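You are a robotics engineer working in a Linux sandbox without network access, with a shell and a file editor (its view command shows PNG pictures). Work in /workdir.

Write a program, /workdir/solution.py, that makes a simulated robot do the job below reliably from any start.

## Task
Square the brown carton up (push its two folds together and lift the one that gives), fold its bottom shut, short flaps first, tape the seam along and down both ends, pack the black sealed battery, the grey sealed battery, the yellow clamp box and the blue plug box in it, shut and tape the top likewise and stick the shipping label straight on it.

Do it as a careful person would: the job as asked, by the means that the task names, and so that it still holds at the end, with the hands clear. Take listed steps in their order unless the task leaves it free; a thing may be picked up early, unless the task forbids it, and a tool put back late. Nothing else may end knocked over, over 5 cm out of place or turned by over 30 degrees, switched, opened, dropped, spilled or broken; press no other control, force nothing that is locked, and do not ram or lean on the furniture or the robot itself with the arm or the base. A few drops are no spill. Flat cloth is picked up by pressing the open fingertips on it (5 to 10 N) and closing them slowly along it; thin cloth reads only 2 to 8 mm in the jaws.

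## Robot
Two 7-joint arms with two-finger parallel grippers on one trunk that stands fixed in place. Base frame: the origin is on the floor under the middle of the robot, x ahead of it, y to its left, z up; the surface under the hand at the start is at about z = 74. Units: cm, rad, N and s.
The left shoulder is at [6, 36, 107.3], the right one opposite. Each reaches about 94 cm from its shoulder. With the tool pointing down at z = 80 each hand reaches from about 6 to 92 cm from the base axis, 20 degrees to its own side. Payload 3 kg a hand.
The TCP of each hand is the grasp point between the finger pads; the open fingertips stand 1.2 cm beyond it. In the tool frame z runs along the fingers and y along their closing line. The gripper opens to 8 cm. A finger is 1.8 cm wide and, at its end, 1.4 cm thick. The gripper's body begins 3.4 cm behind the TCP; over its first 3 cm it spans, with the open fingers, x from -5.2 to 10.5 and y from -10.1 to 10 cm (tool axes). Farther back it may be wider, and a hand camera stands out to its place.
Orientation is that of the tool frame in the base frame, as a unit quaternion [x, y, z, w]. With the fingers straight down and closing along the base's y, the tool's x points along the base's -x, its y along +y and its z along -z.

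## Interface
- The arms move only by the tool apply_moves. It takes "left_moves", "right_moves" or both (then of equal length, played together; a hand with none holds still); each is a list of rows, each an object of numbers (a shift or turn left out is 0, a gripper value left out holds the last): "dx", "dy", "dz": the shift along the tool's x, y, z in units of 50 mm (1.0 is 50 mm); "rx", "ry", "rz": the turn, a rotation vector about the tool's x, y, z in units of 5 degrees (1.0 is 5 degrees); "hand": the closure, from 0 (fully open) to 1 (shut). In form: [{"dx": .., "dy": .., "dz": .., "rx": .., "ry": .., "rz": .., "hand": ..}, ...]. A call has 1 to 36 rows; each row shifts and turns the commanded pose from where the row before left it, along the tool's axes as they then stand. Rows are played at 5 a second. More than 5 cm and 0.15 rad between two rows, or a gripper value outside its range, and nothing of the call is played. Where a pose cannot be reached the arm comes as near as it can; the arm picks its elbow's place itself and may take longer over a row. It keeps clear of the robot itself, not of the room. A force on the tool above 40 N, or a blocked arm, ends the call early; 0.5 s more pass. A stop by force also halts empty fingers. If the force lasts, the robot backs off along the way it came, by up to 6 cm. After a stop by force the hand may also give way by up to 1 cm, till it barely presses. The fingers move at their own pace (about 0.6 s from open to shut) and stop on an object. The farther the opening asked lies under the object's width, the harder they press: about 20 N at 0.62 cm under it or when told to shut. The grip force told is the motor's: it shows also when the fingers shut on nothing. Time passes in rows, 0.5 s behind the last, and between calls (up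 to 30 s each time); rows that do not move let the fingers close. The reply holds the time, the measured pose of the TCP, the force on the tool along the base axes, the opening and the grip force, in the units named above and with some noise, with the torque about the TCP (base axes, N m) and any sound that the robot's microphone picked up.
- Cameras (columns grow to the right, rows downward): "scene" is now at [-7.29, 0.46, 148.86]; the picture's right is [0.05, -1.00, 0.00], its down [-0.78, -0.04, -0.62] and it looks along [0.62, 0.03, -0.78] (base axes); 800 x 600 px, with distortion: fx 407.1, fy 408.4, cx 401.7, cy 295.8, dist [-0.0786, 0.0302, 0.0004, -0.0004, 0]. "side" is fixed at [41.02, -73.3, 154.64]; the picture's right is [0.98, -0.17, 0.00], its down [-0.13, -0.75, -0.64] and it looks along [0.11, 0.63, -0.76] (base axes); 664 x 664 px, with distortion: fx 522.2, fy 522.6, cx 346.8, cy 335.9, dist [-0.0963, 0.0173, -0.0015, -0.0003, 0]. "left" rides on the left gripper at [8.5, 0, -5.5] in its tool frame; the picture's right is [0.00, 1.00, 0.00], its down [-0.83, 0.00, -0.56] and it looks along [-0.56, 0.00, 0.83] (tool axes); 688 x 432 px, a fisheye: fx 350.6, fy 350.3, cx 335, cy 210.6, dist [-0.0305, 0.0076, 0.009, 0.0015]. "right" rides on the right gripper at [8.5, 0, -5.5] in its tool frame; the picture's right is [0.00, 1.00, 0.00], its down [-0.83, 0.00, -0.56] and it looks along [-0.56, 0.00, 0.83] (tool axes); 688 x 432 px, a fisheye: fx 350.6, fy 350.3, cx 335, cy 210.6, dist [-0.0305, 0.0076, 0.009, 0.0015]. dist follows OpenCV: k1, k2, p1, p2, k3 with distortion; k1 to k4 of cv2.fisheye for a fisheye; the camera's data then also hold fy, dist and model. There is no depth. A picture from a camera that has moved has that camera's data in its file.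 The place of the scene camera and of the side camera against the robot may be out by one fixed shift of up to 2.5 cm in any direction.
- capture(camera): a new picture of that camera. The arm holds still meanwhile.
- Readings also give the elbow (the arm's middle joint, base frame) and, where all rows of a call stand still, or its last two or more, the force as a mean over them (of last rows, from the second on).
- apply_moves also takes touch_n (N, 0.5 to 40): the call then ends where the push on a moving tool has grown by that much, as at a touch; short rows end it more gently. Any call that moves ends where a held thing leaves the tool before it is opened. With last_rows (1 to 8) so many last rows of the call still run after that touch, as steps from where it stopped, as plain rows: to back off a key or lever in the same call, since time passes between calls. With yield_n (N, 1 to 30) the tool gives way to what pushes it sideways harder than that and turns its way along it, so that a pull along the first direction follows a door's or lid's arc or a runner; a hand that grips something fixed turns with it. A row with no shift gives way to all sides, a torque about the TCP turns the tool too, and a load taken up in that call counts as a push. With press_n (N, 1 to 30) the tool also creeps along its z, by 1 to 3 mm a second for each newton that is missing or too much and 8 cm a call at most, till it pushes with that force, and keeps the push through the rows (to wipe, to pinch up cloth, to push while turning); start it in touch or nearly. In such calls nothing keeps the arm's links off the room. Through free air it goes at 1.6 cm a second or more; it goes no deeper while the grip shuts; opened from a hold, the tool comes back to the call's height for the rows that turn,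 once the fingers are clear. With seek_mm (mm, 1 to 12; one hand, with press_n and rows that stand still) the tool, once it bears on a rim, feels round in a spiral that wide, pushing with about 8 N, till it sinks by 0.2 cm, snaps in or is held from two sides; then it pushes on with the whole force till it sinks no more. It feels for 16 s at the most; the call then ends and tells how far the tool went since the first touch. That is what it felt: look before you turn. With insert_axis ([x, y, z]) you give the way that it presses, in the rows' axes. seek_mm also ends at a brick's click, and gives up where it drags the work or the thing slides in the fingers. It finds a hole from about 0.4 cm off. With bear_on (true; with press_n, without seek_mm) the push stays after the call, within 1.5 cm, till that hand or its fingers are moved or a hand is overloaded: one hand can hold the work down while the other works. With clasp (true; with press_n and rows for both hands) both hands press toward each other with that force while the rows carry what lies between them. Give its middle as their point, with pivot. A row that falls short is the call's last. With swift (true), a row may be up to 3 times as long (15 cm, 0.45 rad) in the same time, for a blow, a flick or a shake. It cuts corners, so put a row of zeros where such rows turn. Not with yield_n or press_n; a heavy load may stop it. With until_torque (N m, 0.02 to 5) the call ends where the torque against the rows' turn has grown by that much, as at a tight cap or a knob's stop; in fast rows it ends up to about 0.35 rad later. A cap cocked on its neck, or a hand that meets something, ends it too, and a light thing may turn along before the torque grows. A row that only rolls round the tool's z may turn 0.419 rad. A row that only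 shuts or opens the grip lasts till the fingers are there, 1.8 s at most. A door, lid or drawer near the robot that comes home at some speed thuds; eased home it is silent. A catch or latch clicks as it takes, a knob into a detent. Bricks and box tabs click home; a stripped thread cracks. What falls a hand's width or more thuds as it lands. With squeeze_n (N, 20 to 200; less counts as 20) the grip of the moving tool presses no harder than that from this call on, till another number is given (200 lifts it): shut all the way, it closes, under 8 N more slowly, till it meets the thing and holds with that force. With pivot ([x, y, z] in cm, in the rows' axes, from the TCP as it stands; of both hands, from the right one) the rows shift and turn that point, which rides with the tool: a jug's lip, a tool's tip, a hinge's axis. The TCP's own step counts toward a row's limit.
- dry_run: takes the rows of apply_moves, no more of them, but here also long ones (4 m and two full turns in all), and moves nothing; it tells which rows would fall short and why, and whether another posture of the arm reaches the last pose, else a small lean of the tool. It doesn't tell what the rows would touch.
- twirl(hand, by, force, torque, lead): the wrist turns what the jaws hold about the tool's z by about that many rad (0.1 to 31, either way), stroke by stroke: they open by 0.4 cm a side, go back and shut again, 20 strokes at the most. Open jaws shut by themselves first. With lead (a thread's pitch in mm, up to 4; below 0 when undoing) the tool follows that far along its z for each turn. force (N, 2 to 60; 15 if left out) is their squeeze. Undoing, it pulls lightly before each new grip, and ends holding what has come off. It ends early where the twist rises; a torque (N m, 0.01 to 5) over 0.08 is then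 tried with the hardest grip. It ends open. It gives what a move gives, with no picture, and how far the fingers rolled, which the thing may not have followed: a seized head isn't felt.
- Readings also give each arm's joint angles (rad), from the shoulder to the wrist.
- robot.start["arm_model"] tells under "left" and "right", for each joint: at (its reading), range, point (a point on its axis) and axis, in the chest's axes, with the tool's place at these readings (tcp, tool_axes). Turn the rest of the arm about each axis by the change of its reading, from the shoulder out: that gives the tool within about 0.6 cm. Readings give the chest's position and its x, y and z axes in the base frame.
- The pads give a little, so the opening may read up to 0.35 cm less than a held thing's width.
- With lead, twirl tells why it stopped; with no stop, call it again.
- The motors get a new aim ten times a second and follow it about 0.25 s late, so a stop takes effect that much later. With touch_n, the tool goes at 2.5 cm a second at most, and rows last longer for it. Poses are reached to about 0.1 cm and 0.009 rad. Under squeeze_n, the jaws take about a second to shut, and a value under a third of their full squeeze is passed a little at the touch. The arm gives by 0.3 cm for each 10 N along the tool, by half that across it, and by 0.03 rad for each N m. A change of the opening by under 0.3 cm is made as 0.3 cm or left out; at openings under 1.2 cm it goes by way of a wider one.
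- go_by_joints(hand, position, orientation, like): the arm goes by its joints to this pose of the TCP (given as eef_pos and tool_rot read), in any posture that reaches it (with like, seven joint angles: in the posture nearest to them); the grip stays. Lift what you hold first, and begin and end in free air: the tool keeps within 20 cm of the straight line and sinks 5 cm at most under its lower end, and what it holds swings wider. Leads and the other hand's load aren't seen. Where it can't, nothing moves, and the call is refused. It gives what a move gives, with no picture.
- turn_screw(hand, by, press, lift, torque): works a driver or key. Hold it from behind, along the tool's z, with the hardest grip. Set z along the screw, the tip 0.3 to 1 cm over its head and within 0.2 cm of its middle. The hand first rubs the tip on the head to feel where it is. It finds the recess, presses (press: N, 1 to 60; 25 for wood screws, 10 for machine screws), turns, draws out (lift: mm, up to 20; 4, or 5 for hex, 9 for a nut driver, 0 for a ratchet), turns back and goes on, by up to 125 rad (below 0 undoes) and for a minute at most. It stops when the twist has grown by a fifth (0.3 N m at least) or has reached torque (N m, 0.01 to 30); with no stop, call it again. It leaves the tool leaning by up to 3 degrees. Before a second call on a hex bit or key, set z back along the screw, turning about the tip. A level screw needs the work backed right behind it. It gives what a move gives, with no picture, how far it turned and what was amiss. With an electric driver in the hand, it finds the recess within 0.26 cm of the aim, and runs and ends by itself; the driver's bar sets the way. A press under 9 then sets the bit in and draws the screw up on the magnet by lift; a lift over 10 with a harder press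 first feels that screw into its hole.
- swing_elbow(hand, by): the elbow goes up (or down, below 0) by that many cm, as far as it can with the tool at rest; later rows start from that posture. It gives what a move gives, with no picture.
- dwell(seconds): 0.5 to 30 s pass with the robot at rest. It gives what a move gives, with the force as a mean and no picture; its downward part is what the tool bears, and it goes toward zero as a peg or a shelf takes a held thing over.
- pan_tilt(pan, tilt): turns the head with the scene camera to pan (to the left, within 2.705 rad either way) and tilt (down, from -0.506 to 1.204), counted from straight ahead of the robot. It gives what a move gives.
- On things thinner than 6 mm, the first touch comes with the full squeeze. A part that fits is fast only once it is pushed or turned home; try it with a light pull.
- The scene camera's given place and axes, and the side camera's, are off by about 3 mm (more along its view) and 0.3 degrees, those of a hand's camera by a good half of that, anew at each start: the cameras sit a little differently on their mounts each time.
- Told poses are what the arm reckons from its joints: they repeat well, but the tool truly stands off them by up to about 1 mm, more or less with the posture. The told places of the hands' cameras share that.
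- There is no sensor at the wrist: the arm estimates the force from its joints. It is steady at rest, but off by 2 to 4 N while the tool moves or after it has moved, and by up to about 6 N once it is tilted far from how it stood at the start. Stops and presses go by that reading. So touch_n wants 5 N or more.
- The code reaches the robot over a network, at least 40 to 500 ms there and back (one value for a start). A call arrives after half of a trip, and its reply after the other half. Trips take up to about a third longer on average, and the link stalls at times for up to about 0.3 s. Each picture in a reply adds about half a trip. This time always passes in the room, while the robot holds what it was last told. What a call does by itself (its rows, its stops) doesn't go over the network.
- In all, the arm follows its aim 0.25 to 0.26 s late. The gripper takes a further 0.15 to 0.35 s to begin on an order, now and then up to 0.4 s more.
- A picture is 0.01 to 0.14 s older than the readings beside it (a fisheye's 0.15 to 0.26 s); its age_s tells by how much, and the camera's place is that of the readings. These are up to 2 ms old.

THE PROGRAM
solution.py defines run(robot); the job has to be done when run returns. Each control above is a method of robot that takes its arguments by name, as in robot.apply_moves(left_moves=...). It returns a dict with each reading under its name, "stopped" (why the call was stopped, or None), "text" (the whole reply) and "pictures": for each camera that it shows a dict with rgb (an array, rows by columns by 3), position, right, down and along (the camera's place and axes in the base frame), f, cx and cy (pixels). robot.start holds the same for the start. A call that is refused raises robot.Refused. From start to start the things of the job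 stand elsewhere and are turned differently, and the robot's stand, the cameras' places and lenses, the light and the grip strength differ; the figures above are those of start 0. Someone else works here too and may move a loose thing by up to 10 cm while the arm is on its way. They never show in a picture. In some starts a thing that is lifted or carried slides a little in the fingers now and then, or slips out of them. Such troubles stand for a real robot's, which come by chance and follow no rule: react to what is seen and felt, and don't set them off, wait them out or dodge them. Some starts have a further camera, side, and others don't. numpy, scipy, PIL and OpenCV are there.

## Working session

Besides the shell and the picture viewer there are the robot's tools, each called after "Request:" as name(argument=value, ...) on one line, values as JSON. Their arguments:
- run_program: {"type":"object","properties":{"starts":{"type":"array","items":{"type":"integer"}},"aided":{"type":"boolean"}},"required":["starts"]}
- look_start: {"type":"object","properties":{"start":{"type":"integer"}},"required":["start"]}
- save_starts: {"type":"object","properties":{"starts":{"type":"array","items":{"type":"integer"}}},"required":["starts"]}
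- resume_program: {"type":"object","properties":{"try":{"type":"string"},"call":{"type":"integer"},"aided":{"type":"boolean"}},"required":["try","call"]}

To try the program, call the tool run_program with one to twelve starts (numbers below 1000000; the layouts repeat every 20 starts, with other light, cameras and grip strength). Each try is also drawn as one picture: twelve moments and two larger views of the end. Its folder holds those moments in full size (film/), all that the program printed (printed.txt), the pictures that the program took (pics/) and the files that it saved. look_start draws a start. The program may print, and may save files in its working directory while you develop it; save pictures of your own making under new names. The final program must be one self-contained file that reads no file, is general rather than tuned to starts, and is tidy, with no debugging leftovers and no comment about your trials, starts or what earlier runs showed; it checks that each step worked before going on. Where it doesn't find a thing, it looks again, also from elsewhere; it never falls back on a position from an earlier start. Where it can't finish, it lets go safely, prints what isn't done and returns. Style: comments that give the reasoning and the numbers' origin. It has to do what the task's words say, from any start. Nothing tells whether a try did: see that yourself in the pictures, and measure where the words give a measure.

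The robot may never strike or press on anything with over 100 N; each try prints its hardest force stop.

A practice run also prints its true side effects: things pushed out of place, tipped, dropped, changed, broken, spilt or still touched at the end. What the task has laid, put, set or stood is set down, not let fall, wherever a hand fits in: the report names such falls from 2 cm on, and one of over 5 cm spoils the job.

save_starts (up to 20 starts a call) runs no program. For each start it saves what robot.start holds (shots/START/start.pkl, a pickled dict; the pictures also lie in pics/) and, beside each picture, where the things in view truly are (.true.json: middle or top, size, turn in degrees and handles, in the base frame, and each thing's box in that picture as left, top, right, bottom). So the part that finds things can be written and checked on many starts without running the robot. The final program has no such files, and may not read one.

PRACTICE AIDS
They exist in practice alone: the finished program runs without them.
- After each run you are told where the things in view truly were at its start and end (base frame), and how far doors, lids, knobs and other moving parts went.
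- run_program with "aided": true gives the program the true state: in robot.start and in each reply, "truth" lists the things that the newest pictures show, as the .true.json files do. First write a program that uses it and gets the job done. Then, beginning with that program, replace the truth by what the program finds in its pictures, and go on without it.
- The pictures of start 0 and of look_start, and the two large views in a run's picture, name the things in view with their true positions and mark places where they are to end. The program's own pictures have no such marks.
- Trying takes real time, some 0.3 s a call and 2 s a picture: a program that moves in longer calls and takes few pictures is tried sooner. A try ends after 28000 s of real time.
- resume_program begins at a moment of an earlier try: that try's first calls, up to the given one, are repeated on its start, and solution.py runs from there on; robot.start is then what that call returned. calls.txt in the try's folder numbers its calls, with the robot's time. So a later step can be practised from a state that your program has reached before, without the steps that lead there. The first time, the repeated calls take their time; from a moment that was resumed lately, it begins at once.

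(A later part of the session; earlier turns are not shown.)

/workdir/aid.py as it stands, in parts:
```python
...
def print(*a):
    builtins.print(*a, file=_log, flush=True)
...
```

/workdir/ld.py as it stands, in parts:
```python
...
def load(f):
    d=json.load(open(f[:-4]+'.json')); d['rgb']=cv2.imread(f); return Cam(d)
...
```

```bash
cd /workdir && W=230 ./lg 079_start14 | grep -B3 -A3 -m1 TROUBLE | cut -c1-230; grep -E "choose_station|see_flat" runs/079_start14/log.txt | tail -2; python3 - <<'E'
import json
L=json.load(open('lays.json')); print(type(L)); 
for k in (L if isinstance(L,list) else L.values()):
    print(str(k)[:300]); break
E
cat kin.py | head -40
```

```text
       > see_flat ((42.1, 1.2, 12.6 deg), '[42.2, 1.2, 74.2] 13.0 t0')
       > choose_station ((52.0, 7.0, 0.0 deg), (52.0, 15.0, -90.0 deg))
  99.9 drag:445 L[34.7,6.8,99.3] F[-2,1,-1] g8.0 R[52.2,-2.4,98.3] F[1,1,-0] g8.0  J[1.0,-0.3,-0.2,2.6,-0.2,0.8,0.8][0.4,0.2,0.3,2.1,-0.1,0.9,-1.5]   left hand ourow 13 (row 13: the arm would meet the other arm; short by 1.6 cm an
TROUBLE Trouble('a pose is out of reach') ['drag:445', 'travel:-537', 'go:1168', 'go:-553']
 100.9 let_go:96 L[34.8,6.7,99.2] F[-2,1,-1] g8.0 R[52.2,-2.4,98.3] F[1,1,-0] g8.0   
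 102.4 let_go:97 L[34.6,6.7,105.2] F[-0,0,-1] g8.0   
 103.4 park:121 L[34.5,6.7,105.8] F[0,0,1] g8.0  J[1.0,-0.4,-0.2,2.5,-0.1,1.0,0.8]   left hand ourow 1 (row 1: the arm would meet the other arm; short by 1.8 cm and 0.0 rad)
       > see_flat ((42.1, 1.2, 12.5 deg), '[42.2, 1.2, 74.2] 13.0 t0')
       > choose_station ((52.0, 7.0, 0.0 deg), (52.0, 15.0, -90.0 deg))
<class 'list'>
{'box': None, 'items': {'black sealed battery': ['#I', 'black sealed battery', ['#P', 40.6, 14.4, 77.0], [9.7, 4.3, 5.2]], 'blue plug box': ['#I', 'blue plug box', ['#P', 66.3, 3.9, 57.0], [8.0, 4.5, 4.5]], 'grey sealed battery': ['#I', 'grey sealed battery', ['#P', 58.9, 22.3, -57.0], [9.7, 2.5, 5.
import pickle, numpy as np, math
from base import *
from scipy.optimize import least_squares
S0=pickle.load(open('/workdir/shots/0/start.pkl','rb'))
CH=np.array(S0['chest position'])
def rod(a,t):
    K=np.array([[0,-a[2],a[1]],[a[2],0,-a[0]],[-a[1],a[0],0]]); return np.eye(3)+math.sin(t)*K+(1-math.cos(t))*K@K
class Arm:
    def __init__(s,h):
        m=S0['arm_model'][h]; s.at=np.array(m['at']); s.rng=np.array(m['range']); s.pt=np.array(m['point'])+CH
        s.ax=np.array([unit(a) for a in m['axis']]); s.tcp=np.array(m['tcp'])+CH; s.T=Rot.from_matrix(np.array(m['tool_axes']).T).as_matrix()
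    def fk(s,q):
        R=np.eye(3); t=np.zeros(3); P=[]; A=[]
        for i in range(7):
            P.append(R@s.pt[i]+t); A.append(R@s.ax[i])
            Q=rod(s.ax[i],q[i]-s.at[i]); t=t+R@(s.pt[i]-Q@s.pt[i]); R=R@Q
        return R@s.tcp+t, R@s.T, np.array(P), np.array(A)
    def margin(s,q): return np.minimum(q-s.rng[:,0], s.rng[:,1]-q)
    def step(s,q,p,R,n=8):
        for _ in range(n):
            a,B,P,A=s.fk(q); e=np.r_[(p-a)/30, Rot.from_matrix(R@B.T).as_rotvec()]
            J=np.vstack([np.cross(A,a-P).T/30, A.T]); Ji=J.T@np.linalg.inv(J@J.T+1e-4*np.eye(6))
            lo=np.maximum(0,0.6-(q-s.rng[:,0])); hi=np.maximum(0,0.6-(s.rng[:,1]-q))
            g=(lo-hi)*0.3+0.004*(s.at-q)
            dq=Ji@e+(np.eye(7)-Ji@J)@g; dq*=min(1,0.3/np.abs(dq).max())
            q=np.clip(q+dq,s.rng[:,0],s.rng[:,1])
        a,B,P,A=s.fk(q)
        return q, np.linalg.norm(p-a), math.degrees(Rot.from_matrix(R@B.T).magnitude())
    def follow(s,way,q=None,verbose=True):
        q=s.at.copy() if q is None else q; p,R=s.fk(q)[:2]; out=[]
        for a,B in way:
            w=Rot.from_matrix(R.T@B).as_rotvec(); n=max(1,math.ceil(np.linalg.norm(a-p)/3),math.ceil(np.linalg.norm(w)/.12)); we=wr=0; mm=9
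            for k in range(1,n+1):
                q,e,r=s.step(q,p+(a-p)*k/n,R@Rot.from_rotvec(w*k/n).as_matrix()); we=max(we,e); wr=max(wr,r); mm=min(mm,s.margin(q).min())
            p,R=a,B; P=s.fk(q)[2]; out.append((we,wr,mm))
            if verbose: print(np.round(a,0),'err %.1f %.0f'%(we,wr),'q',np.round(q,2),'m%d %.2f'%(s.margin(q).argmin()+1,mm),'elb',np.round(P[3]),'wr',np.round(P[4]))
        s.q=q; return np.array(out)
LA,RA=Arm('left'),Arm('right')
def tilt(d, t): return d*math.sin(math.radians(t)) - Z*math.cos(math.radians(t))
```

```bash
cd /workdir && wc -l p1_core.py p2_vision.py p3_job.py && cat mk && cat p1_core.py
```

```text
  286 p1_core.py
  522 p2_vision.py
 1152 p3_job.py
 1960 total
#!/usr/bin/env python3
"""mk [final] | mk [last=N] [run step]"""
import sys,json,glob
a=sys.argv[1:]; src=''.join(open('/workdir/'+f).read() for f in ('p1_core.py','p2_vision.py','p3_job.py'))
if a!=['final']:
    last=99; res=None
    ex=open('/workdir/'+a.pop(0)[2:]).read() if a and a[0].startswith('x=') else ''
    if a and a[0].startswith('last='): last=int(a.pop(0)[5:])
    if a:
        d=glob.glob('/workdir/runs/'+a[0]+'*')[0]; res=[r for r in map(json.loads,open(d+'/steps.jsonl')) if r['step']==int(a[1])][0]
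        c=[l.split() for l in open(d+'/calls.txt') if l[0].isdigit()]
        print('try',d.split('/')[-1],'call',[l[0] for l in c if float(l[1])<=res['t']+.051 and l[3]!='dry_run'][-1])
    src+=open('/workdir/dbg.py').read()+'RESUME = %r\nLAST = %d\n'%(res,last)
    if ex: src+=ex+'\ndef run(robot):\n    j=Job(robot); _job[0]=j; vars(j).update(_load(RESUME["state"])); experiment(j,j.arms)\n'
compile(src,'s','exec'); open('/workdir/solution.py','w').write(src)
"""Erects a flat carton, packs it, tapes it shut and labels it, with two arms.

Lengths are in cm, forces in N and angles in degrees unless said otherwise. A pose is a pair
(position, rotation matrix) of a hand's TCP in the base frame. The sizes of the carton, the
goods, the tape gun and the label are those of the things themselves; where they stand is taken
from pictures alone.
"""
import contextlib
import itertools
import math

import cv2
import numpy as np
from scipy import fft
from scipy.spatial.transform import Rotation

X, Y, Z = np.eye(3)
HANDS = ('left', 'right')
SIDE = {'left': 1, 'right': -1}
TABLE = 74.0                        # height of the table's top
OPEN = 8.0                          # widest opening of the jaws


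class Trouble(Exception):
    """A step did not come out as it should."""


# ------------------------------------------------------------------------------ geometry

def V(*values):
    return np.array(values, float)


def sin(deg):
    return math.sin(math.radians(deg))


def cos(deg):
    return math.cos(math.radians(deg))


def unit(v):
    return np.asarray(v, float) / np.linalg.norm(v)


def wrap(deg, period=360.0):
    return (deg + period / 2) % period - period / 2


def heading(deg):
    return V(cos(deg), sin(deg), 0)


def bearing(v):
    return math.degrees(math.atan2(v[1], v[0]))


def rot(axis, deg):
    return Rotation.from_rotvec(unit(axis) * math.radians(deg)).as_matrix()


def angle_between(a, b):
    return math.degrees(Rotation.from_matrix(a.T @ b).magnitude())


def frame(z, x):
    """The axes whose z is `z` and whose x lies as near to `x` as it can."""
    z = unit(z)
    x = unit(x - z * (x @ z))
    return np.column_stack([x, np.cross(z, x), z])


def slant(toward, deg):
    """The direction that leaves the straight way down by `deg` toward a level direction."""
    return toward * sin(deg) - Z * cos(deg)


DOWN = frame(-Z, -X)
# The middle of the fingertips' end and its two corners, in the tool's axes.
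TIP, TIP_FORE, TIP_AFT = V(0, 0, 1.2), V(0.9, 0, 1.2), V(-0.9, 0, 1.2)


def put(point, axes, part):
    """The pose that brings `part` of the hand to `point`."""
    return point - axes @ part, axes


def shifted(pose, by):
    return pose[0] + by, pose[1]


def backed(pose, by):
    return shifted(pose, -by * pose[1][:, 2])


def rolled(hand, deg):
    """Fingers down, and the camera turned outward from the robot's side by `deg`.

    The last joint allows about -90 to 190.
    """
    return frame(-Z, heading(180 - SIDE[hand] * deg))


def swing_and_roll(hand, axes):
    """Splits an orientation into its slant (a rotation vector) and its outward roll."""
    about = np.cross(-Z, axes[:, 2])
    swing = about / (np.linalg.norm(about) + 1e-9) * math.acos(np.clip(-axes[2, 2], -1, 1))
    x = Rotation.from_rotvec(-swing).apply(axes[:, 0].copy())
    return swing, 60 + wrap(SIDE[hand] * (180 - bearing(x)) - 60)


def way_over(hand, start, goal, height):
    """Up to that height over the table, across and down; the wrist rolls the way it can."""
    up, over = (V(p[0], p[1], max(p[2], TABLE + height)) for p in (start[0], goal[0]))
    (swing, roll), (swing_to, roll_to) = (swing_and_roll(hand, pose[1]) for pose in (start, goal))
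    halfway = Rotation.from_rotvec((swing + swing_to) / 2).as_matrix() @ rolled(hand, (roll + roll_to) / 2)
    return [(up, start[1]), ((up + over) / 2, halfway), (over, goal[1]), goal]


class Place:
    """A frame that stands on the table; calling it turns a pose in that frame into a base pose.

    With side -1 its points are mirrored in y, as those of a thing that lies on its other side.
    """

    def __init__(self, x, y, yaw, side=1):
        self.x, self.y, self.yaw, self.side = x, y, yaw, side
        self.origin, self.axes = V(x, y, TABLE), rot(Z, yaw) * (1, side, 1)

    def __call__(self, point, axes, part=V(0, 0, 0)):
        return put(self.point(point), rot(Z, self.yaw) @ axes, part)

    def point(self, local):
        return self.origin + np.asarray(local, float) @ self.axes.T

    def local(self, point):
        return (np.asarray(point, float) - self.origin) @ self.axes

    def apart(self, other):
        return math.hypot(self.x - other.x, self.y - other.y)

    def __repr__(self):
        return '(%.1f, %.1f, %.1f deg)' % (self.x, self.y, self.yaw)


# ------------------------------------------------------------------------------ moving

class Arms:
    """Turns poses into the relative rows of apply_moves, and keeps the newest readings."""

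    def __init__(self, robot):
        self.robot = robot
        self.now = dict(robot.start)
        self.aim = {hand: self.pose(hand) for hand in HANDS}
        self.asked = {hand: self.gap(hand) for hand in HANDS}
        self.heard = ''

    def pose(self, hand):
        return (V(*self.now[hand + '_eef_pos']),
                Rotation.from_quat(self.now[hand + '_tool_rot']).as_matrix())

    def force(self, hand):
        return V(*self.now[hand + '_force'])

    def torque(self, hand):
        return V(*self.now[hand + '_wrist_torque'])

    def gap(self, hand):
        return self.now[hand + '_finger_gap']

    def take(self, reply):
        self.now.update(reply)
        self.heard += ' ' + str(reply.get('heard') or '')
        return reply

    def listen(self):
        """What the microphone has picked up since this was last asked."""
        heard, self.heard = self.heard, ''
        return heard

    def settle(self, *hands):
        """After a stop or a press the robot goes on from where the hand is, not from its aim.

        A turn of under 1.5 degrees is only the wrist's give, and the robot's own aim has none.
        """
        for hand in hands:
            (position, axes), aimed = self.pose(hand), self.aim[hand][1]
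            self.aim[hand] = position, aimed if angle_between(axes, aimed) < 1.5 else axes

    @staticmethod
    def rows(start, path):
        (p, axes), rows = start, []
        for q, turned, gap in path:
            shift = axes.T @ (q - p) / 5.0
            turn = np.degrees(Rotation.from_matrix(axes.T @ turned).as_rotvec()) / 5.0
            row = dict(zip(('dx', 'dy', 'dz', 'rx', 'ry', 'rz'), map(float, [*shift, *turn])))
            if gap is not None:
                row['hand'] = float(np.clip(1 - gap / OPEN, 0, 1))
            rows.append(row)
            p, axes = q, turned
        return rows

    def paths(self, ways, step, turn, gap):
        """Cuts the ways into rows of at most `step` cm and `turn` degrees, the hands in time."""
        last = {hand: self.aim[hand] for hand in ways}
        paths = {hand: [] for hand in ways}
        for k in range(max(map(len, ways.values()))):
            goals = {hand: way[min(k, len(way) - 1)] for hand, way in ways.items()}
            count = max(max(1, math.ceil(np.linalg.norm(goal[0] - last[hand][0]) / step),
                            math.ceil(angle_between(goal[1], last[hand][1]) / turn))
                        for hand, goal in goals.items())
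            for hand, goal in goals.items():
                p, axes = last[hand]
                about = Rotation.from_matrix(axes.T @ goal[1]).as_rotvec()
                for part in np.arange(1, count + 1) / count:
                    paths[hand].append((p + (goal[0] - p) * part,
                                        axes @ Rotation.from_rotvec(about * part).as_matrix(),
                                        goal[2] if len(goal) > 2 else gap))
                last[hand] = goal[:2]
        return paths

    def go(self, left=None, right=None, step=4.5, turn=8.0, gap=None, may_stop=False, **options):
        """Moves one hand or both through poses (each may carry an opening as a third entry).

        Returns whether it stopped early, if that is allowed or asked for with touch_n.
        """
        ways = {hand: way if isinstance(way, list) else [way]
                for hand, way in zip(HANDS, (left, right)) if way is not None}
        paths = self.paths(ways, step, turn, gap)
        for first in range(0, len(next(iter(paths.values()))), 36):
            parts = {hand: path[first:first + 36] for hand, path in paths.items()}
            moves = {hand + '_moves': self.rows(self.aim[hand], part) for hand, part in parts.items()}
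            reply = self.take(self.robot.apply_moves(**moves, **options))
            for hand, part in parts.items():
                self.aim[hand] = part[-1][:2]
                if part[-1][2] is not None:
                    self.asked[hand] = part[-1][2]
            stopped, short = reply.get('stopped'), any('out of reach' in key for key in reply)
            missed = short and not stopped and not all(map(self.near_aim, ways))
            if stopped or short or 'press_n' in options:
                self.settle(*ways)
            if missed and not may_stop:
                raise Trouble('a pose is out of reach')
            if stopped and not may_stop and 'touch_n' not in options:
                raise Trouble(stopped)
            if stopped or missed:
                return True
        return False

    def near_aim(self, hand):
        """The robot keeps a wide margin round itself; a fingertip's width less serves as well."""
        (position, axes), aim = self.pose(hand), self.aim[hand]
        return np.linalg.norm(position - aim[0]) < 1.4 and angle_between(axes, aim[1]) < 5

    def one(self, hand, way, **options):
        return self.go(**{hand: way}, **options)

    def travel(self, height, gap=None, may_stop=False, **goals):
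        self.go(**{hand: way_over(hand, self.aim[hand], goal, height) for hand, goal in goals.items()},
                gap=gap, may_stop=may_stop)
        self.settle(*goals)

    def unwind(self, hand, pose):
        """Takes the pose with the elbow up: long moves leave the joints wound toward their stops."""
        like = V(0, -0.6, 0, 2.55, 0, 1.2, -0.8)
        if np.abs(V(*self.now[hand + '_joint angles']) - like).max() > 0.6:
            self.take(self.robot.go_by_joints(hand=hand, position=pose[0].tolist(), like=like.tolist(),
                                              orientation=Rotation.from_matrix(pose[1]).as_quat().tolist()))
            self.aim[hand] = pose
            self.settle(hand)

    def reaches(self, hand, way):
        rows = self.rows(self.aim[hand], [(*pose, None) for pose in way])
        return not any('fall short' in key for key in self.robot.dry_run(**{hand + '_moves': rows}))

    def jaws(self, gap, *hands, **options):
        self.take(self.robot.apply_moves(**{hand + '_moves': [dict(hand=float(1 - gap / OPEN))]
                                            for hand in hands}, **options))
        self.asked.update({hand: gap for hand in hands})

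    def bear(self, hand, newtons, rows=5):
        """Presses along the fingers and keeps the push while the other hand works."""
        self.one(hand, [self.aim[hand]] * rows, press_n=newtons, bear_on=True)

    def wait(self, seconds):
        self.take(self.robot.dwell(seconds=seconds))
```

```bash
cd /workdir && sed -n 1,420p p3_job.py
```

```text
# ------------------------------------------------------------------------------ room on the table
# A solid is a box (origin, axes, low corner, high corner); what moves among them is a cloud of points.

def solid(place, low, high, lean=0):
    return place.origin, place.axes @ rot(Y, lean), V(*low), V(*high)


def cloud(*boxes):
    """Points no more than 1.5 cm apart that fill these boxes."""
    return np.concatenate([np.stack(np.meshgrid(*[np.linspace(a, b, math.ceil((b - a) / 1.5) + 1)
                                                  for a, b in zip(low, high)]), -1).reshape(-1, 3)
                           for low, high in boxes])


def clearance(points, solids):
    least = 99.0
    for origin, axes, low, high in solids:
        local = (points - origin) @ axes
        out = np.maximum(low - local, local - high)
        least = min(least, (np.linalg.norm(np.maximum(out, 0), axis=1) + np.minimum(out.max(1), 0)).min())
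    return least


def corners(solids):
    return np.concatenate([origin + block(low, high).reshape(-1, 3) @ axes.T for origin, axes, low, high in solids])


def hand_cloud(pose, gap):
    """Fingers, their roots, the body, the camera with its bracket, and the wrist."""
    half = gap / 2
    return pose[0] + cloud(((-0.9, half, -2.1), (0.9, half + 1.4, 1.2)), ((-0.9, -half - 1.4, -2.1), (0.9, -half, 1.2)),
                           ((-1, -half - 2.6, -3.4), (1, half + 2.6, -2.1)), ((-2, -10.3, -8), (2, 10.3, -3.4)),
                           ((-5.2, -1.5, -8.5), (10.7, 1.5, -5)), ((-4.4, -4.4, -18), (4.4, 4.4, -11))) @ pose[1].T


# What the carton and the hands fill while it is squared and stood up (in the flat's frame),
# and while it is folded, taped and turned over (in the standing carton's).
SQUARING_ROOM = cloud(((-25, -14, 0), (29.5, 14, 1)), ((29, -11, 4), (35, 11, 10)), ((35, -3, 5), (38, 3, 10)),
                      ((-31, -10, 2), (-25, 10, 8)))
WORKING_ROOM = cloud(((-15, -13, 0), (15, 13, 7)), ((-11, -24, 3), (11, 24, 7)), ((13, -3, 4), (17, 3, 10)),
                     ((17, -3, 10), (25.5, 3, 21)))
FLAT_CLOUD = cloud(((-12, -13.7, 0.5), (29.1, 13.7, 0.5)))
SHOULDER = V(6, 36, 107.3)          # of the left arm, which handles the goods
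EASY_REACH = 71                     # 9 cm under the arm's reach with the fingers down

# How far the left, the right, the far and the near flap are folded in. One that was bent outward stays at 32.
UPRIGHT, SPREAD, SHUT = (0, 0, 0, 0), (0, -32, 0, 0), (90, 90, 90, 90)

GRIP_DEPTH = 0.5                    # a shallow grip keeps the hand's body high in the narrow carton
FLOOR = 2 * BOARD                   # two layers of flaps
# The goods stand side by side across the carton. The hand is nearly as wide as the carton is long,
# so each is set down near the middle and shoved toward an end by the shut fingers, which then
# open as far as there is room. Name, end, the hand's lean, and that opening (None: no shove).
PACKING = (('yellow clamp box', 1, 8, OPEN), ('blue plug box', -1, 18, OPEN),
           ('black sealed battery', -1, 18, 0), ('grey sealed battery', 1, 0, None))
PACK_Y = -2.65                      # the hand's camera and its other side both clear the long walls

# The gun's handle, its head, and its roll as three boxes.
GUN_PARTS = (((-15.4, -3.1, 0), (-1.6, -0.6, 4.5)), ((8, -6.3, 0), (15.4, 0, 5.8)),
             *(((HUB[0] - a, HUB[1] - b, 0), (HUB[0] + a, HUB[1] + b, 5.8)) for a, b in ((5, 2.1), (3.8, 3.8), (2.1, 5))))
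GUN_GRIP = V(-2.8, -1.83, 2.95)     # on the handle, with one finger against the roll
ROLLER = V(-17.0, -3.15, 0)         # the gun's roller in the tool's axes
ROLLER_RADIUS = 1.3
LABEL_AT = V(0, -4.2, 0)            # on one long flap, half a centimetre from the edge


class Job:
    def __init__(self, robot):
        self.robot, self.arms = robot, Arms(robot)
        self.shift = V(0, 0, 0)     # how far the scene camera stands off its told place
        self.edges = self.flat = self.gun = self.label = self.leaflet = None
        self.items = {}             # the goods that are still on the table
        self.start = self.station = None        # where the flat is squared, and where the carton is worked on
        self.box, self.crease, self.flaps = None, ON_FLAPS, UPRIGHT
        self.opened = 0.0           # the angle of the lying carton's short walls
        self.home = None            # where the tape gun lay when it was first taken
        self.askew = 0.0            # by how much the tape gun has turned in the jaws
        self.free = HANDS           # the hands that hold no flap
        self.put_back = {}          # for a hand that carries something, how to set that down

    # -------------------------------------------------------------------------- after trouble

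    def let_go(self):
        """Sets down what the hands carry and takes them out of the way, an empty hand first."""
        arms, failures = self.arms, (Trouble, self.robot.Refused)
        arms.settle(*HANDS)
        self.free = HANDS
        for hand in sorted(HANDS, key=lambda hand: hand in self.put_back):
            put_back = self.put_back.pop(hand, None)
            with contextlib.suppress(*failures):
                if put_back and arms.gap(hand) > 1.5:
                    put_back()
            with contextlib.suppress(*failures):
                arms.jaws(min(OPEN, arms.gap(hand) + 2.5), hand)
                arms.one(hand, backed(arms.aim[hand], 6), step=2, may_stop=True)
                self.park([hand])

    def attempt(self, step, look_again, times=3):
        """Runs a step; after trouble the hands let go, and it starts over from a fresh look."""
        for _ in range(times - 1):
            try:
                return step()
            except (Trouble, self.robot.Refused):
                self.let_go()
                look_again()
        return step()

    # -------------------------------------------------------------------------- looking

    def view(self, camera):
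        data = self.arms.take(self.robot.capture(camera=camera))['pictures'][camera]
        if camera == 'scene':
            return View(data, self.shift)
        return View(data, hand=(self.arms.pose(camera)[1], self.arms.gap(camera)))

    def park(self, hands=None):
        """High and wide, where the arms hide nothing from the scene camera and have room to unwind."""
        poses = {hand: (V(42, 42 * SIDE[hand], TABLE + 36), rolled(hand, 45)) for hand in hands or self.free}
        self.arms.travel(36, OPEN, may_stop=True, **poses)
        for hand, pose in poses.items():
            self.arms.unwind(hand, pose)

    def watch(self, middle):
        """Pictures from both sides, 45 degrees from above, with the fingers 8 cm over the tallest flap.

        The scene camera stands in for a hand that is busy.
        """
        between = V(min(middle[0], 58) - 8, np.clip(middle[1], -8, 14), TABLE + 44)
        self.arms.travel(34, OPEN, may_stop=True, **{hand: look_pose(between + 27 * SIDE[hand] * Y, middle, SIDE[hand] * Y)
                                                     for hand in self.free})
        return [self.view(hand if hand in self.free else 'scene') for hand in HANDS]

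    def look_around(self):
        """Pictures from one place after another, for as long as the caller wants more."""
        self.park()
        yield self.view('scene')
        ahead = [(hand, look_pose(V(45, y, TABLE + 46), V(60, y, TABLE), -X))
                 for hand, y in (('left', 30), ('right', -28), ('left', 5), ('left', 55), ('right', -52))]
        behind = [(hand, look_pose(V(67, 5 + 17 * side, TABLE + 44), V(67, 5, TABLE), side * Y)) for hand, side in SIDE.items()]
        for hand, pose in (behind if self.box else []) + ahead:
            if hand in self.free:
                self.arms.travel(34, may_stop=True, **{hand: pose})
                yield self.view(hand)
                self.park()

    def find(self, name, search, first=None, least=0.55):
        """Searches the first picture and, if the thing doesn't fit well there, further ones."""
        best, best_fit = None, 0.0
        for view in itertools.chain([first] if first else [], self.look_around()):
            found, fit = search(view)
            if fit >= least:
                return found
            if fit > best_fit:
                best, best_fit = found, fit
        if best_fit < 0.7 * least:
            raise Trouble('the %s was not found' % name)
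        return best

    def tools(self, gun=True):
        """The label's feeder and the tape gun, as solids."""
        return [solid(self.label, (-5.7, -5.9, 0), (8.3, 5.9, LABEL_HIGH))] + [solid(self.gun, *part) for part in GUN_PARTS if gun]

    def fixtures(self, gun=True):
        """The things that have to stay where they are."""
        return self.tools(gun) + [solid(self.leaflet, (0, -21, 0), (12, 21, 31), lean=30.6)]

    def goods(self, but=None):
        return [solid(item.place, -V(*item.size) * (0.5, 0.5, 0), V(*item.size) * (0.5, 0.5, 1) + TERMINALS * Z)
                for name, item in self.items.items() if name != but]

    def find_item(self, name, first=None):
        def search(view):
            within = on_table(self.edges, 1)
            if self.box:
                within &= ~hidden_by(view, self.box.point(block((-LONG, -SHORT, 0), (LONG, SHORT, self.crease))), 1)
            for thing in self.tools():
                within &= ~hidden_by(view, corners([thing]), 1)
            return search_item(view, name, within)

        self.items[name] = self.find(name, search, first, 0.5)

    def find_gun(self, first=None):
        self.gun = self.find('tape gun', lambda view: search_gun(view, on_table(self.edges)), first)

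    def find_flat(self, first=None):
        self.flat = self.find('carton', lambda view: search_flat(view, on_table(self.edges, -8)), first, 0.4)

    def see_flat(self):
        for _ in range(2):
            views = self.watch(self.flat.point(FLAT.mean((0, 1))))
            place, fit = match(views, 'brown', FLAT, [(self.flat.x, self.flat.y, self.flat.yaw)], (3, 3, 8))
            if fit > 0.5:
                self.flat = place
                return
            self.find_flat()
        raise Trouble('the flat carton was not seen clearly')

    def see_tube(self):
        """Updates the place of the lying carton and the angle of its short walls."""
        views = self.watch(self.flat.point(6 * Z))
        rough = max((climb(lambda p: overlap(views, 'brown', tube(p)), (self.flat.x, self.flat.y, self.flat.yaw, angle),
                           (2, 2, 6, 10), 2) for angle in (10, 55, 90)), key=lambda found: found[1])[0]
        numbers, fit = refine(views, 'brown', tube, rough, (2, 2, 8, 10))
        if fit < 0.4:
            raise Trouble('the opened carton was not seen clearly')
        self.flat, self.opened = Place(*numbers[:3]), numbers[3]

    def see_box(self, flaps=None):
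        """Updates the place of the standing carton and how far its flaps are folded in, from a guess at those."""
        def shape(numbers):
            return carton(numbers, self.crease)

        views = self.watch(self.box.point(self.crease * Z))
        start = (self.box.x, self.box.y, self.box.yaw, 0, *(flaps or self.flaps))
        rough = climb(lambda p: overlap(views, 'brown', shape(p)), start, (2, 2, 6, 0, 0, 0, 0, 0), 2)[0]
        numbers, fit = refine(views, 'brown', shape, rough, (2, 2, 8, 3, 12, 12, 12, 12), (2, 1.2, 0.8, 0.5, 0.35))
        if fit < 0.45:
            raise Trouble('the carton does not stand as it should')
        self.box, self.flaps = Place(*numbers[:3]), tuple(numbers[4:])

    def survey(self):
        self.arms.take(self.robot.pan_tilt(pan=0.0, tilt=0.9))
        self.park()
        scene = self.view('scene')
        self.edges = self.find('table', lambda view: (table_edges(view), float(table_edges(view) is not None)), scene)
        self.find_flat(scene)
        rough = self.flat
        self.see_flat()
        # The hands' cameras stand where they are told to, so the carton shows the scene camera's shift.
        faces = self.flat.point(FLAT)
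        shift, fit = refine([scene], 'brown', lambda p: faces - p, self.flat.origin - rough.origin, (3, 3, 3),
                            (3, 2, 1, 0.6, 0.4))
        if fit > 0.4 and np.linalg.norm(shift) < 4:
            self.shift, scene.eye = shift, scene.eye + shift
            self.edges = table_edges(scene) or self.edges
        self.find_gun(scene)
        self.label = self.find('label', lambda view: search_label(view, on_table(self.edges, 1)), scene)
        leaflet, fit = search_leaflet(scene, self.edges)
        # If the card isn't made out, the hands keep off the strip at the table's back where it could stand.
        self.leaflet = leaflet if fit > 0.3 else Place(self.edges[1] - 30, 0, 0)
        for name in GOODS:
            self.find_item(name, scene)

    # -------------------------------------------------------------------------- handling the goods

    def choose_grip(self, name):
        """The grip from above with the least slant that is in reach and clear of everything else."""
        item, ways = self.items[name], []
        middle = item.place.point((item.size[2] - GRIP_DEPTH) * Z)
        outward = np.sign(item.place.local(middle + middle - SHOULDER)[:2] + 1e-9)
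        others = self.fixtures() + self.goods(but=name)
        for pitch, lean, end in itertools.product((0, 16, 30, -16), (0, 12), (1, -1)):
            axes = item.place.axes @ rot(Y, -pitch * outward[0]) @ rot(X, lean * outward[1]) @ frame(-Z, end * X)
            roll = swing_and_roll('left', axes)[1]
            room = clearance(hand_cloud((middle, axes), item.size[1] + 2.4), others)
            if -60 < roll < 165 and room > -0.3:
                ways.append((abs(pitch) + 2 * lean + abs(roll - 45) / 20 + 40 * max(0, 1 - room), (middle, axes)))
        for _, grip in sorted(ways, key=lambda way: way[0]):
            if self.arms.reaches('left', way_over('left', self.arms.aim['left'], backed(grip, 11), 16) + [grip]):
                return grip
        raise Trouble('the %s cannot be reached' % name)

    def still_there(self, name):
        """Looks with the left hand's camera; if the item has gone, finds it anew."""
        view, before = self.view('left'), self.items[name].place
        item, fit = see_item([view], name, [(before.x, before.y, before.yaw)])
        if fit < 0.55:
            self.find_item(name, view)
            return False
        item.place = Place(item.place.x, item.place.y, before.yaw + wrap(item.place.yaw - before.yaw, 180))
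        self.items[name] = item
        return item.place.apart(before) < 2.5 and abs(item.place.yaw - before.yaw) < 15

    def holds(self, item):
        return abs(self.arms.gap('left') - item.size[1]) < 0.7

    def still_holds(self, item):
        """After a stop: fingers that have lost the item need a moment to close."""
        self.arms.wait(1)
        return self.holds(item)

    def pick(self, name):
        """Takes an item with the left hand and lifts it; returns the grip in the item's own frame."""
        arms = self.arms
        for _ in range(8):
            grip, before = self.choose_grip(name), self.items[name].place
            arms.travel(self.carrying_height(), OPEN, left=backed(grip, 11))
            if not self.still_there(name):
                continue
            item = self.items[name]
            local = V(0, 0, item.size[2] - GRIP_DEPTH), before.axes.T @ grip[1]
            grip, opening = item.place(*local), min(OPEN, item.size[1] + 2.4)
            arms.go(left=backed(grip, 4.5), gap=opening)
            if not arms.go(left=grip, step=0.5, touch_n=12):
                arms.jaws(0, 'left', squeeze_n=60 if 'battery' in name else 20)         # the boxes are thin card
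                self.put_back['left'] = lambda: self.set_down(item, local, item.place)
                if self.holds(item) and not arms.go(left=shifted(grip, 8 * Z), step=2, may_stop=True) and self.holds(item):
                    return local
                del self.put_back['left']
            arms.jaws(opening, 'left')
            arms.go(left=backed(grip, 11))
        raise Trouble('the %s could not be picked up' % name)

    def carrying_height(self):
        """Of the TCP, so that an item passes over the other goods or over the carton's open flaps."""
        return 14 if self.box is None else 27

    def carry(self, item, goal):
        """Returns whether the item is still in the fingers there."""
        arms = self.arms
        stopped = arms.go(left=way_over('left', arms.aim['left'], goal, self.carrying_height()), step=3.5, may_stop=True)
        if stopped and self.still_holds(item):
            raise Trouble('the %s could not be carried to its place' % item.name)
        if stopped or not self.holds(item):
            self.put_back.pop('left', None)
            return False
        return True

    def set_down(self, item, local, place):
        """Returns whether the item arrived. It may have slid in the fingers, so the table is felt for."""
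        grip = place(*local)
        if not self.carry(item, shifted(grip, 2.5 * Z)):
            return False
        self.arms.go(left=grip, step=0.4, touch_n=10)
        self.arms.jaws(min(OPEN, item.size[1] + 2.4), 'left')
        self.put_back.pop('left', None)
        self.arms.go(left=shifted(grip, 8 * Z))
        item.place = place
        return True

    def kept_free(self, route=()):
        """The cells of the plan that the carton and the hands need."""
        busy = footprint(self.station.point(WORKING_ROOM), 1.5)
        if self.box is None:
            busy |= footprint(self.start.point(SQUARING_ROOM), 1.5)
            busy |= footprint(self.start.point(cloud(((-14, -16, 0), (14, 16, 0)))), 1)
        for place in route:
            busy |= footprint(place.point(FLAT), 2)
        return busy

    def free_spots(self, name, busy):
        """Places left of the station, clear of all else, where the open fingers fit round the item."""
        long, wide = self.items[name].size[:2]
        bodies = ~on_table(self.edges, 2)
        for thing in self.fixtures() + self.goods(but=name):
            bodies |= footprint(corners([thing]))
        busy = busy | bodies
        for other in self.items.values():
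            if other.name != name:
                busy |= footprint(other.place.point([(0, side * (other.size[1] / 2 + 3.5), 0) for side in (1, -1)]), 1)
        near = (np.linalg.norm(PLAN - SHOULDER[:2], axis=2) < EASY_REACH) & (PLAN[..., 1] > self.station.y + 17)
        near &= PLAN[..., 0] > 32   # nearer than that the elbow is folded to its stop
        spots = []
        for yaw in (0, 90):
            free = near.copy()
            for mask, size in ((busy, (long + 1.5, wide + 1.5)), (bodies, (4, wide + 8))):
                cells = np.ceil(2 * V(*size)).astype(int)[::1 if yaw == 0 else -1]
                free &= cv2.dilate(mask.astype(np.uint8), np.ones(cells, np.uint8)) == 0
            spots += [Place(x, y, yaw) for x, y in PLAN[::2, ::2][free[::2, ::2]]]
        # Filling up from the corner next to the station leaves the most room for the next one.
        return sorted(spots, key=lambda spot: math.hypot(spot.x - self.station.x - 10, spot.y - self.station.y - 25))

    def set_aside(self, name, local, busy):
        item, others = self.items[name], self.fixtures() + self.goods(but=name)
        tried = []
        for spot in self.free_spots(name, busy):
            for place in (spot, Place(spot.x, spot.y, spot.yaw + 180)):
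                grip = place(*local)
                if (not -60 < swing_and_roll('left', grip[1])[1] < 135
                        or any(place.apart(other) < 4 and place.yaw == other.yaw for other in tried)):
                    continue
                tried.append(place)
                way = way_over('left', self.arms.aim['left'], grip, self.carrying_height())
                if clearance(hand_cloud(grip, item.size[1] + 2.4), others) > 0.8 and self.arms.reaches('left', way):
                    if not self.set_down(item, local, place):
                        self.find_item(name)
                    return
        raise Trouble('there is no room for the %s' % name)

    # -------------------------------------------------------------------------- making room

    def choose_station(self):
        """Both arms work best 52 cm ahead and a little to the left; the fixtures may ask for more."""
        fixtures = self.fixtures()

        def first_clear(places, room):
            rooms = [min(1.0, clearance(place.point(room), fixtures)) for place in places]
            return places[int(np.argmax(rooms))]

        xs = [x for x in (52, 51, 50, 49, 48) if x > self.edges[0] + 14] or [self.edges[0] + 14]
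        self.station = first_clear([Place(x, y, 0) for y in range(7, 15) for x in xs], WORKING_ROOM)
        # Squaring takes 32 cm to the left, and beyond that the goods need 17 cm of table.
        first = int(np.clip(self.edges[3] - 49, 5, 13))
        self.start = first_clear([Place(self.station.x, y, -90) for y in range(first, 26)], SQUARING_ROOM)

    def drag_route(self):
        """The flat's way to its start, bowed as little as it takes to pass the fixtures and stay on the table."""
        fixtures, (front, back, _, _) = self.fixtures(), self.edges
        turn = wrap(self.start.yaw - self.flat.yaw)

        def route(bow):
            return [Place(*(self.flat.origin * (1 - t) + self.start.origin * t + bow * sin(180 * t))[:2],
                          self.flat.yaw + turn * t) for t in np.linspace(0, 1, 13)]

        def cost(bow):
            places = route(bow)[1:]
            tight = sum(max(0, 1.5 - clearance(place.point(FLAT_CLOUD), fixtures)) for place in places)
            over = sum(max(0, front + 6 - x, x - 76) for place in places for x in place.point([-9 * X, 11 * X])[:, 0])
            return np.linalg.norm(bow) + 20 * (tight + over)

        return route(min((V(x, y, 0) for x in range(-9, 10, 3) for y in range(-3, 19, 3)), key=cost))

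    def clear_way(self, route):
        """Moves the goods out of the carton's way, and to where the left hand can later take them."""
        busy = self.kept_free(route)

        def in_the_way(item):
            return ((footprint(item.faces()) & busy).any() or item.place.y < self.station.y + 17
```

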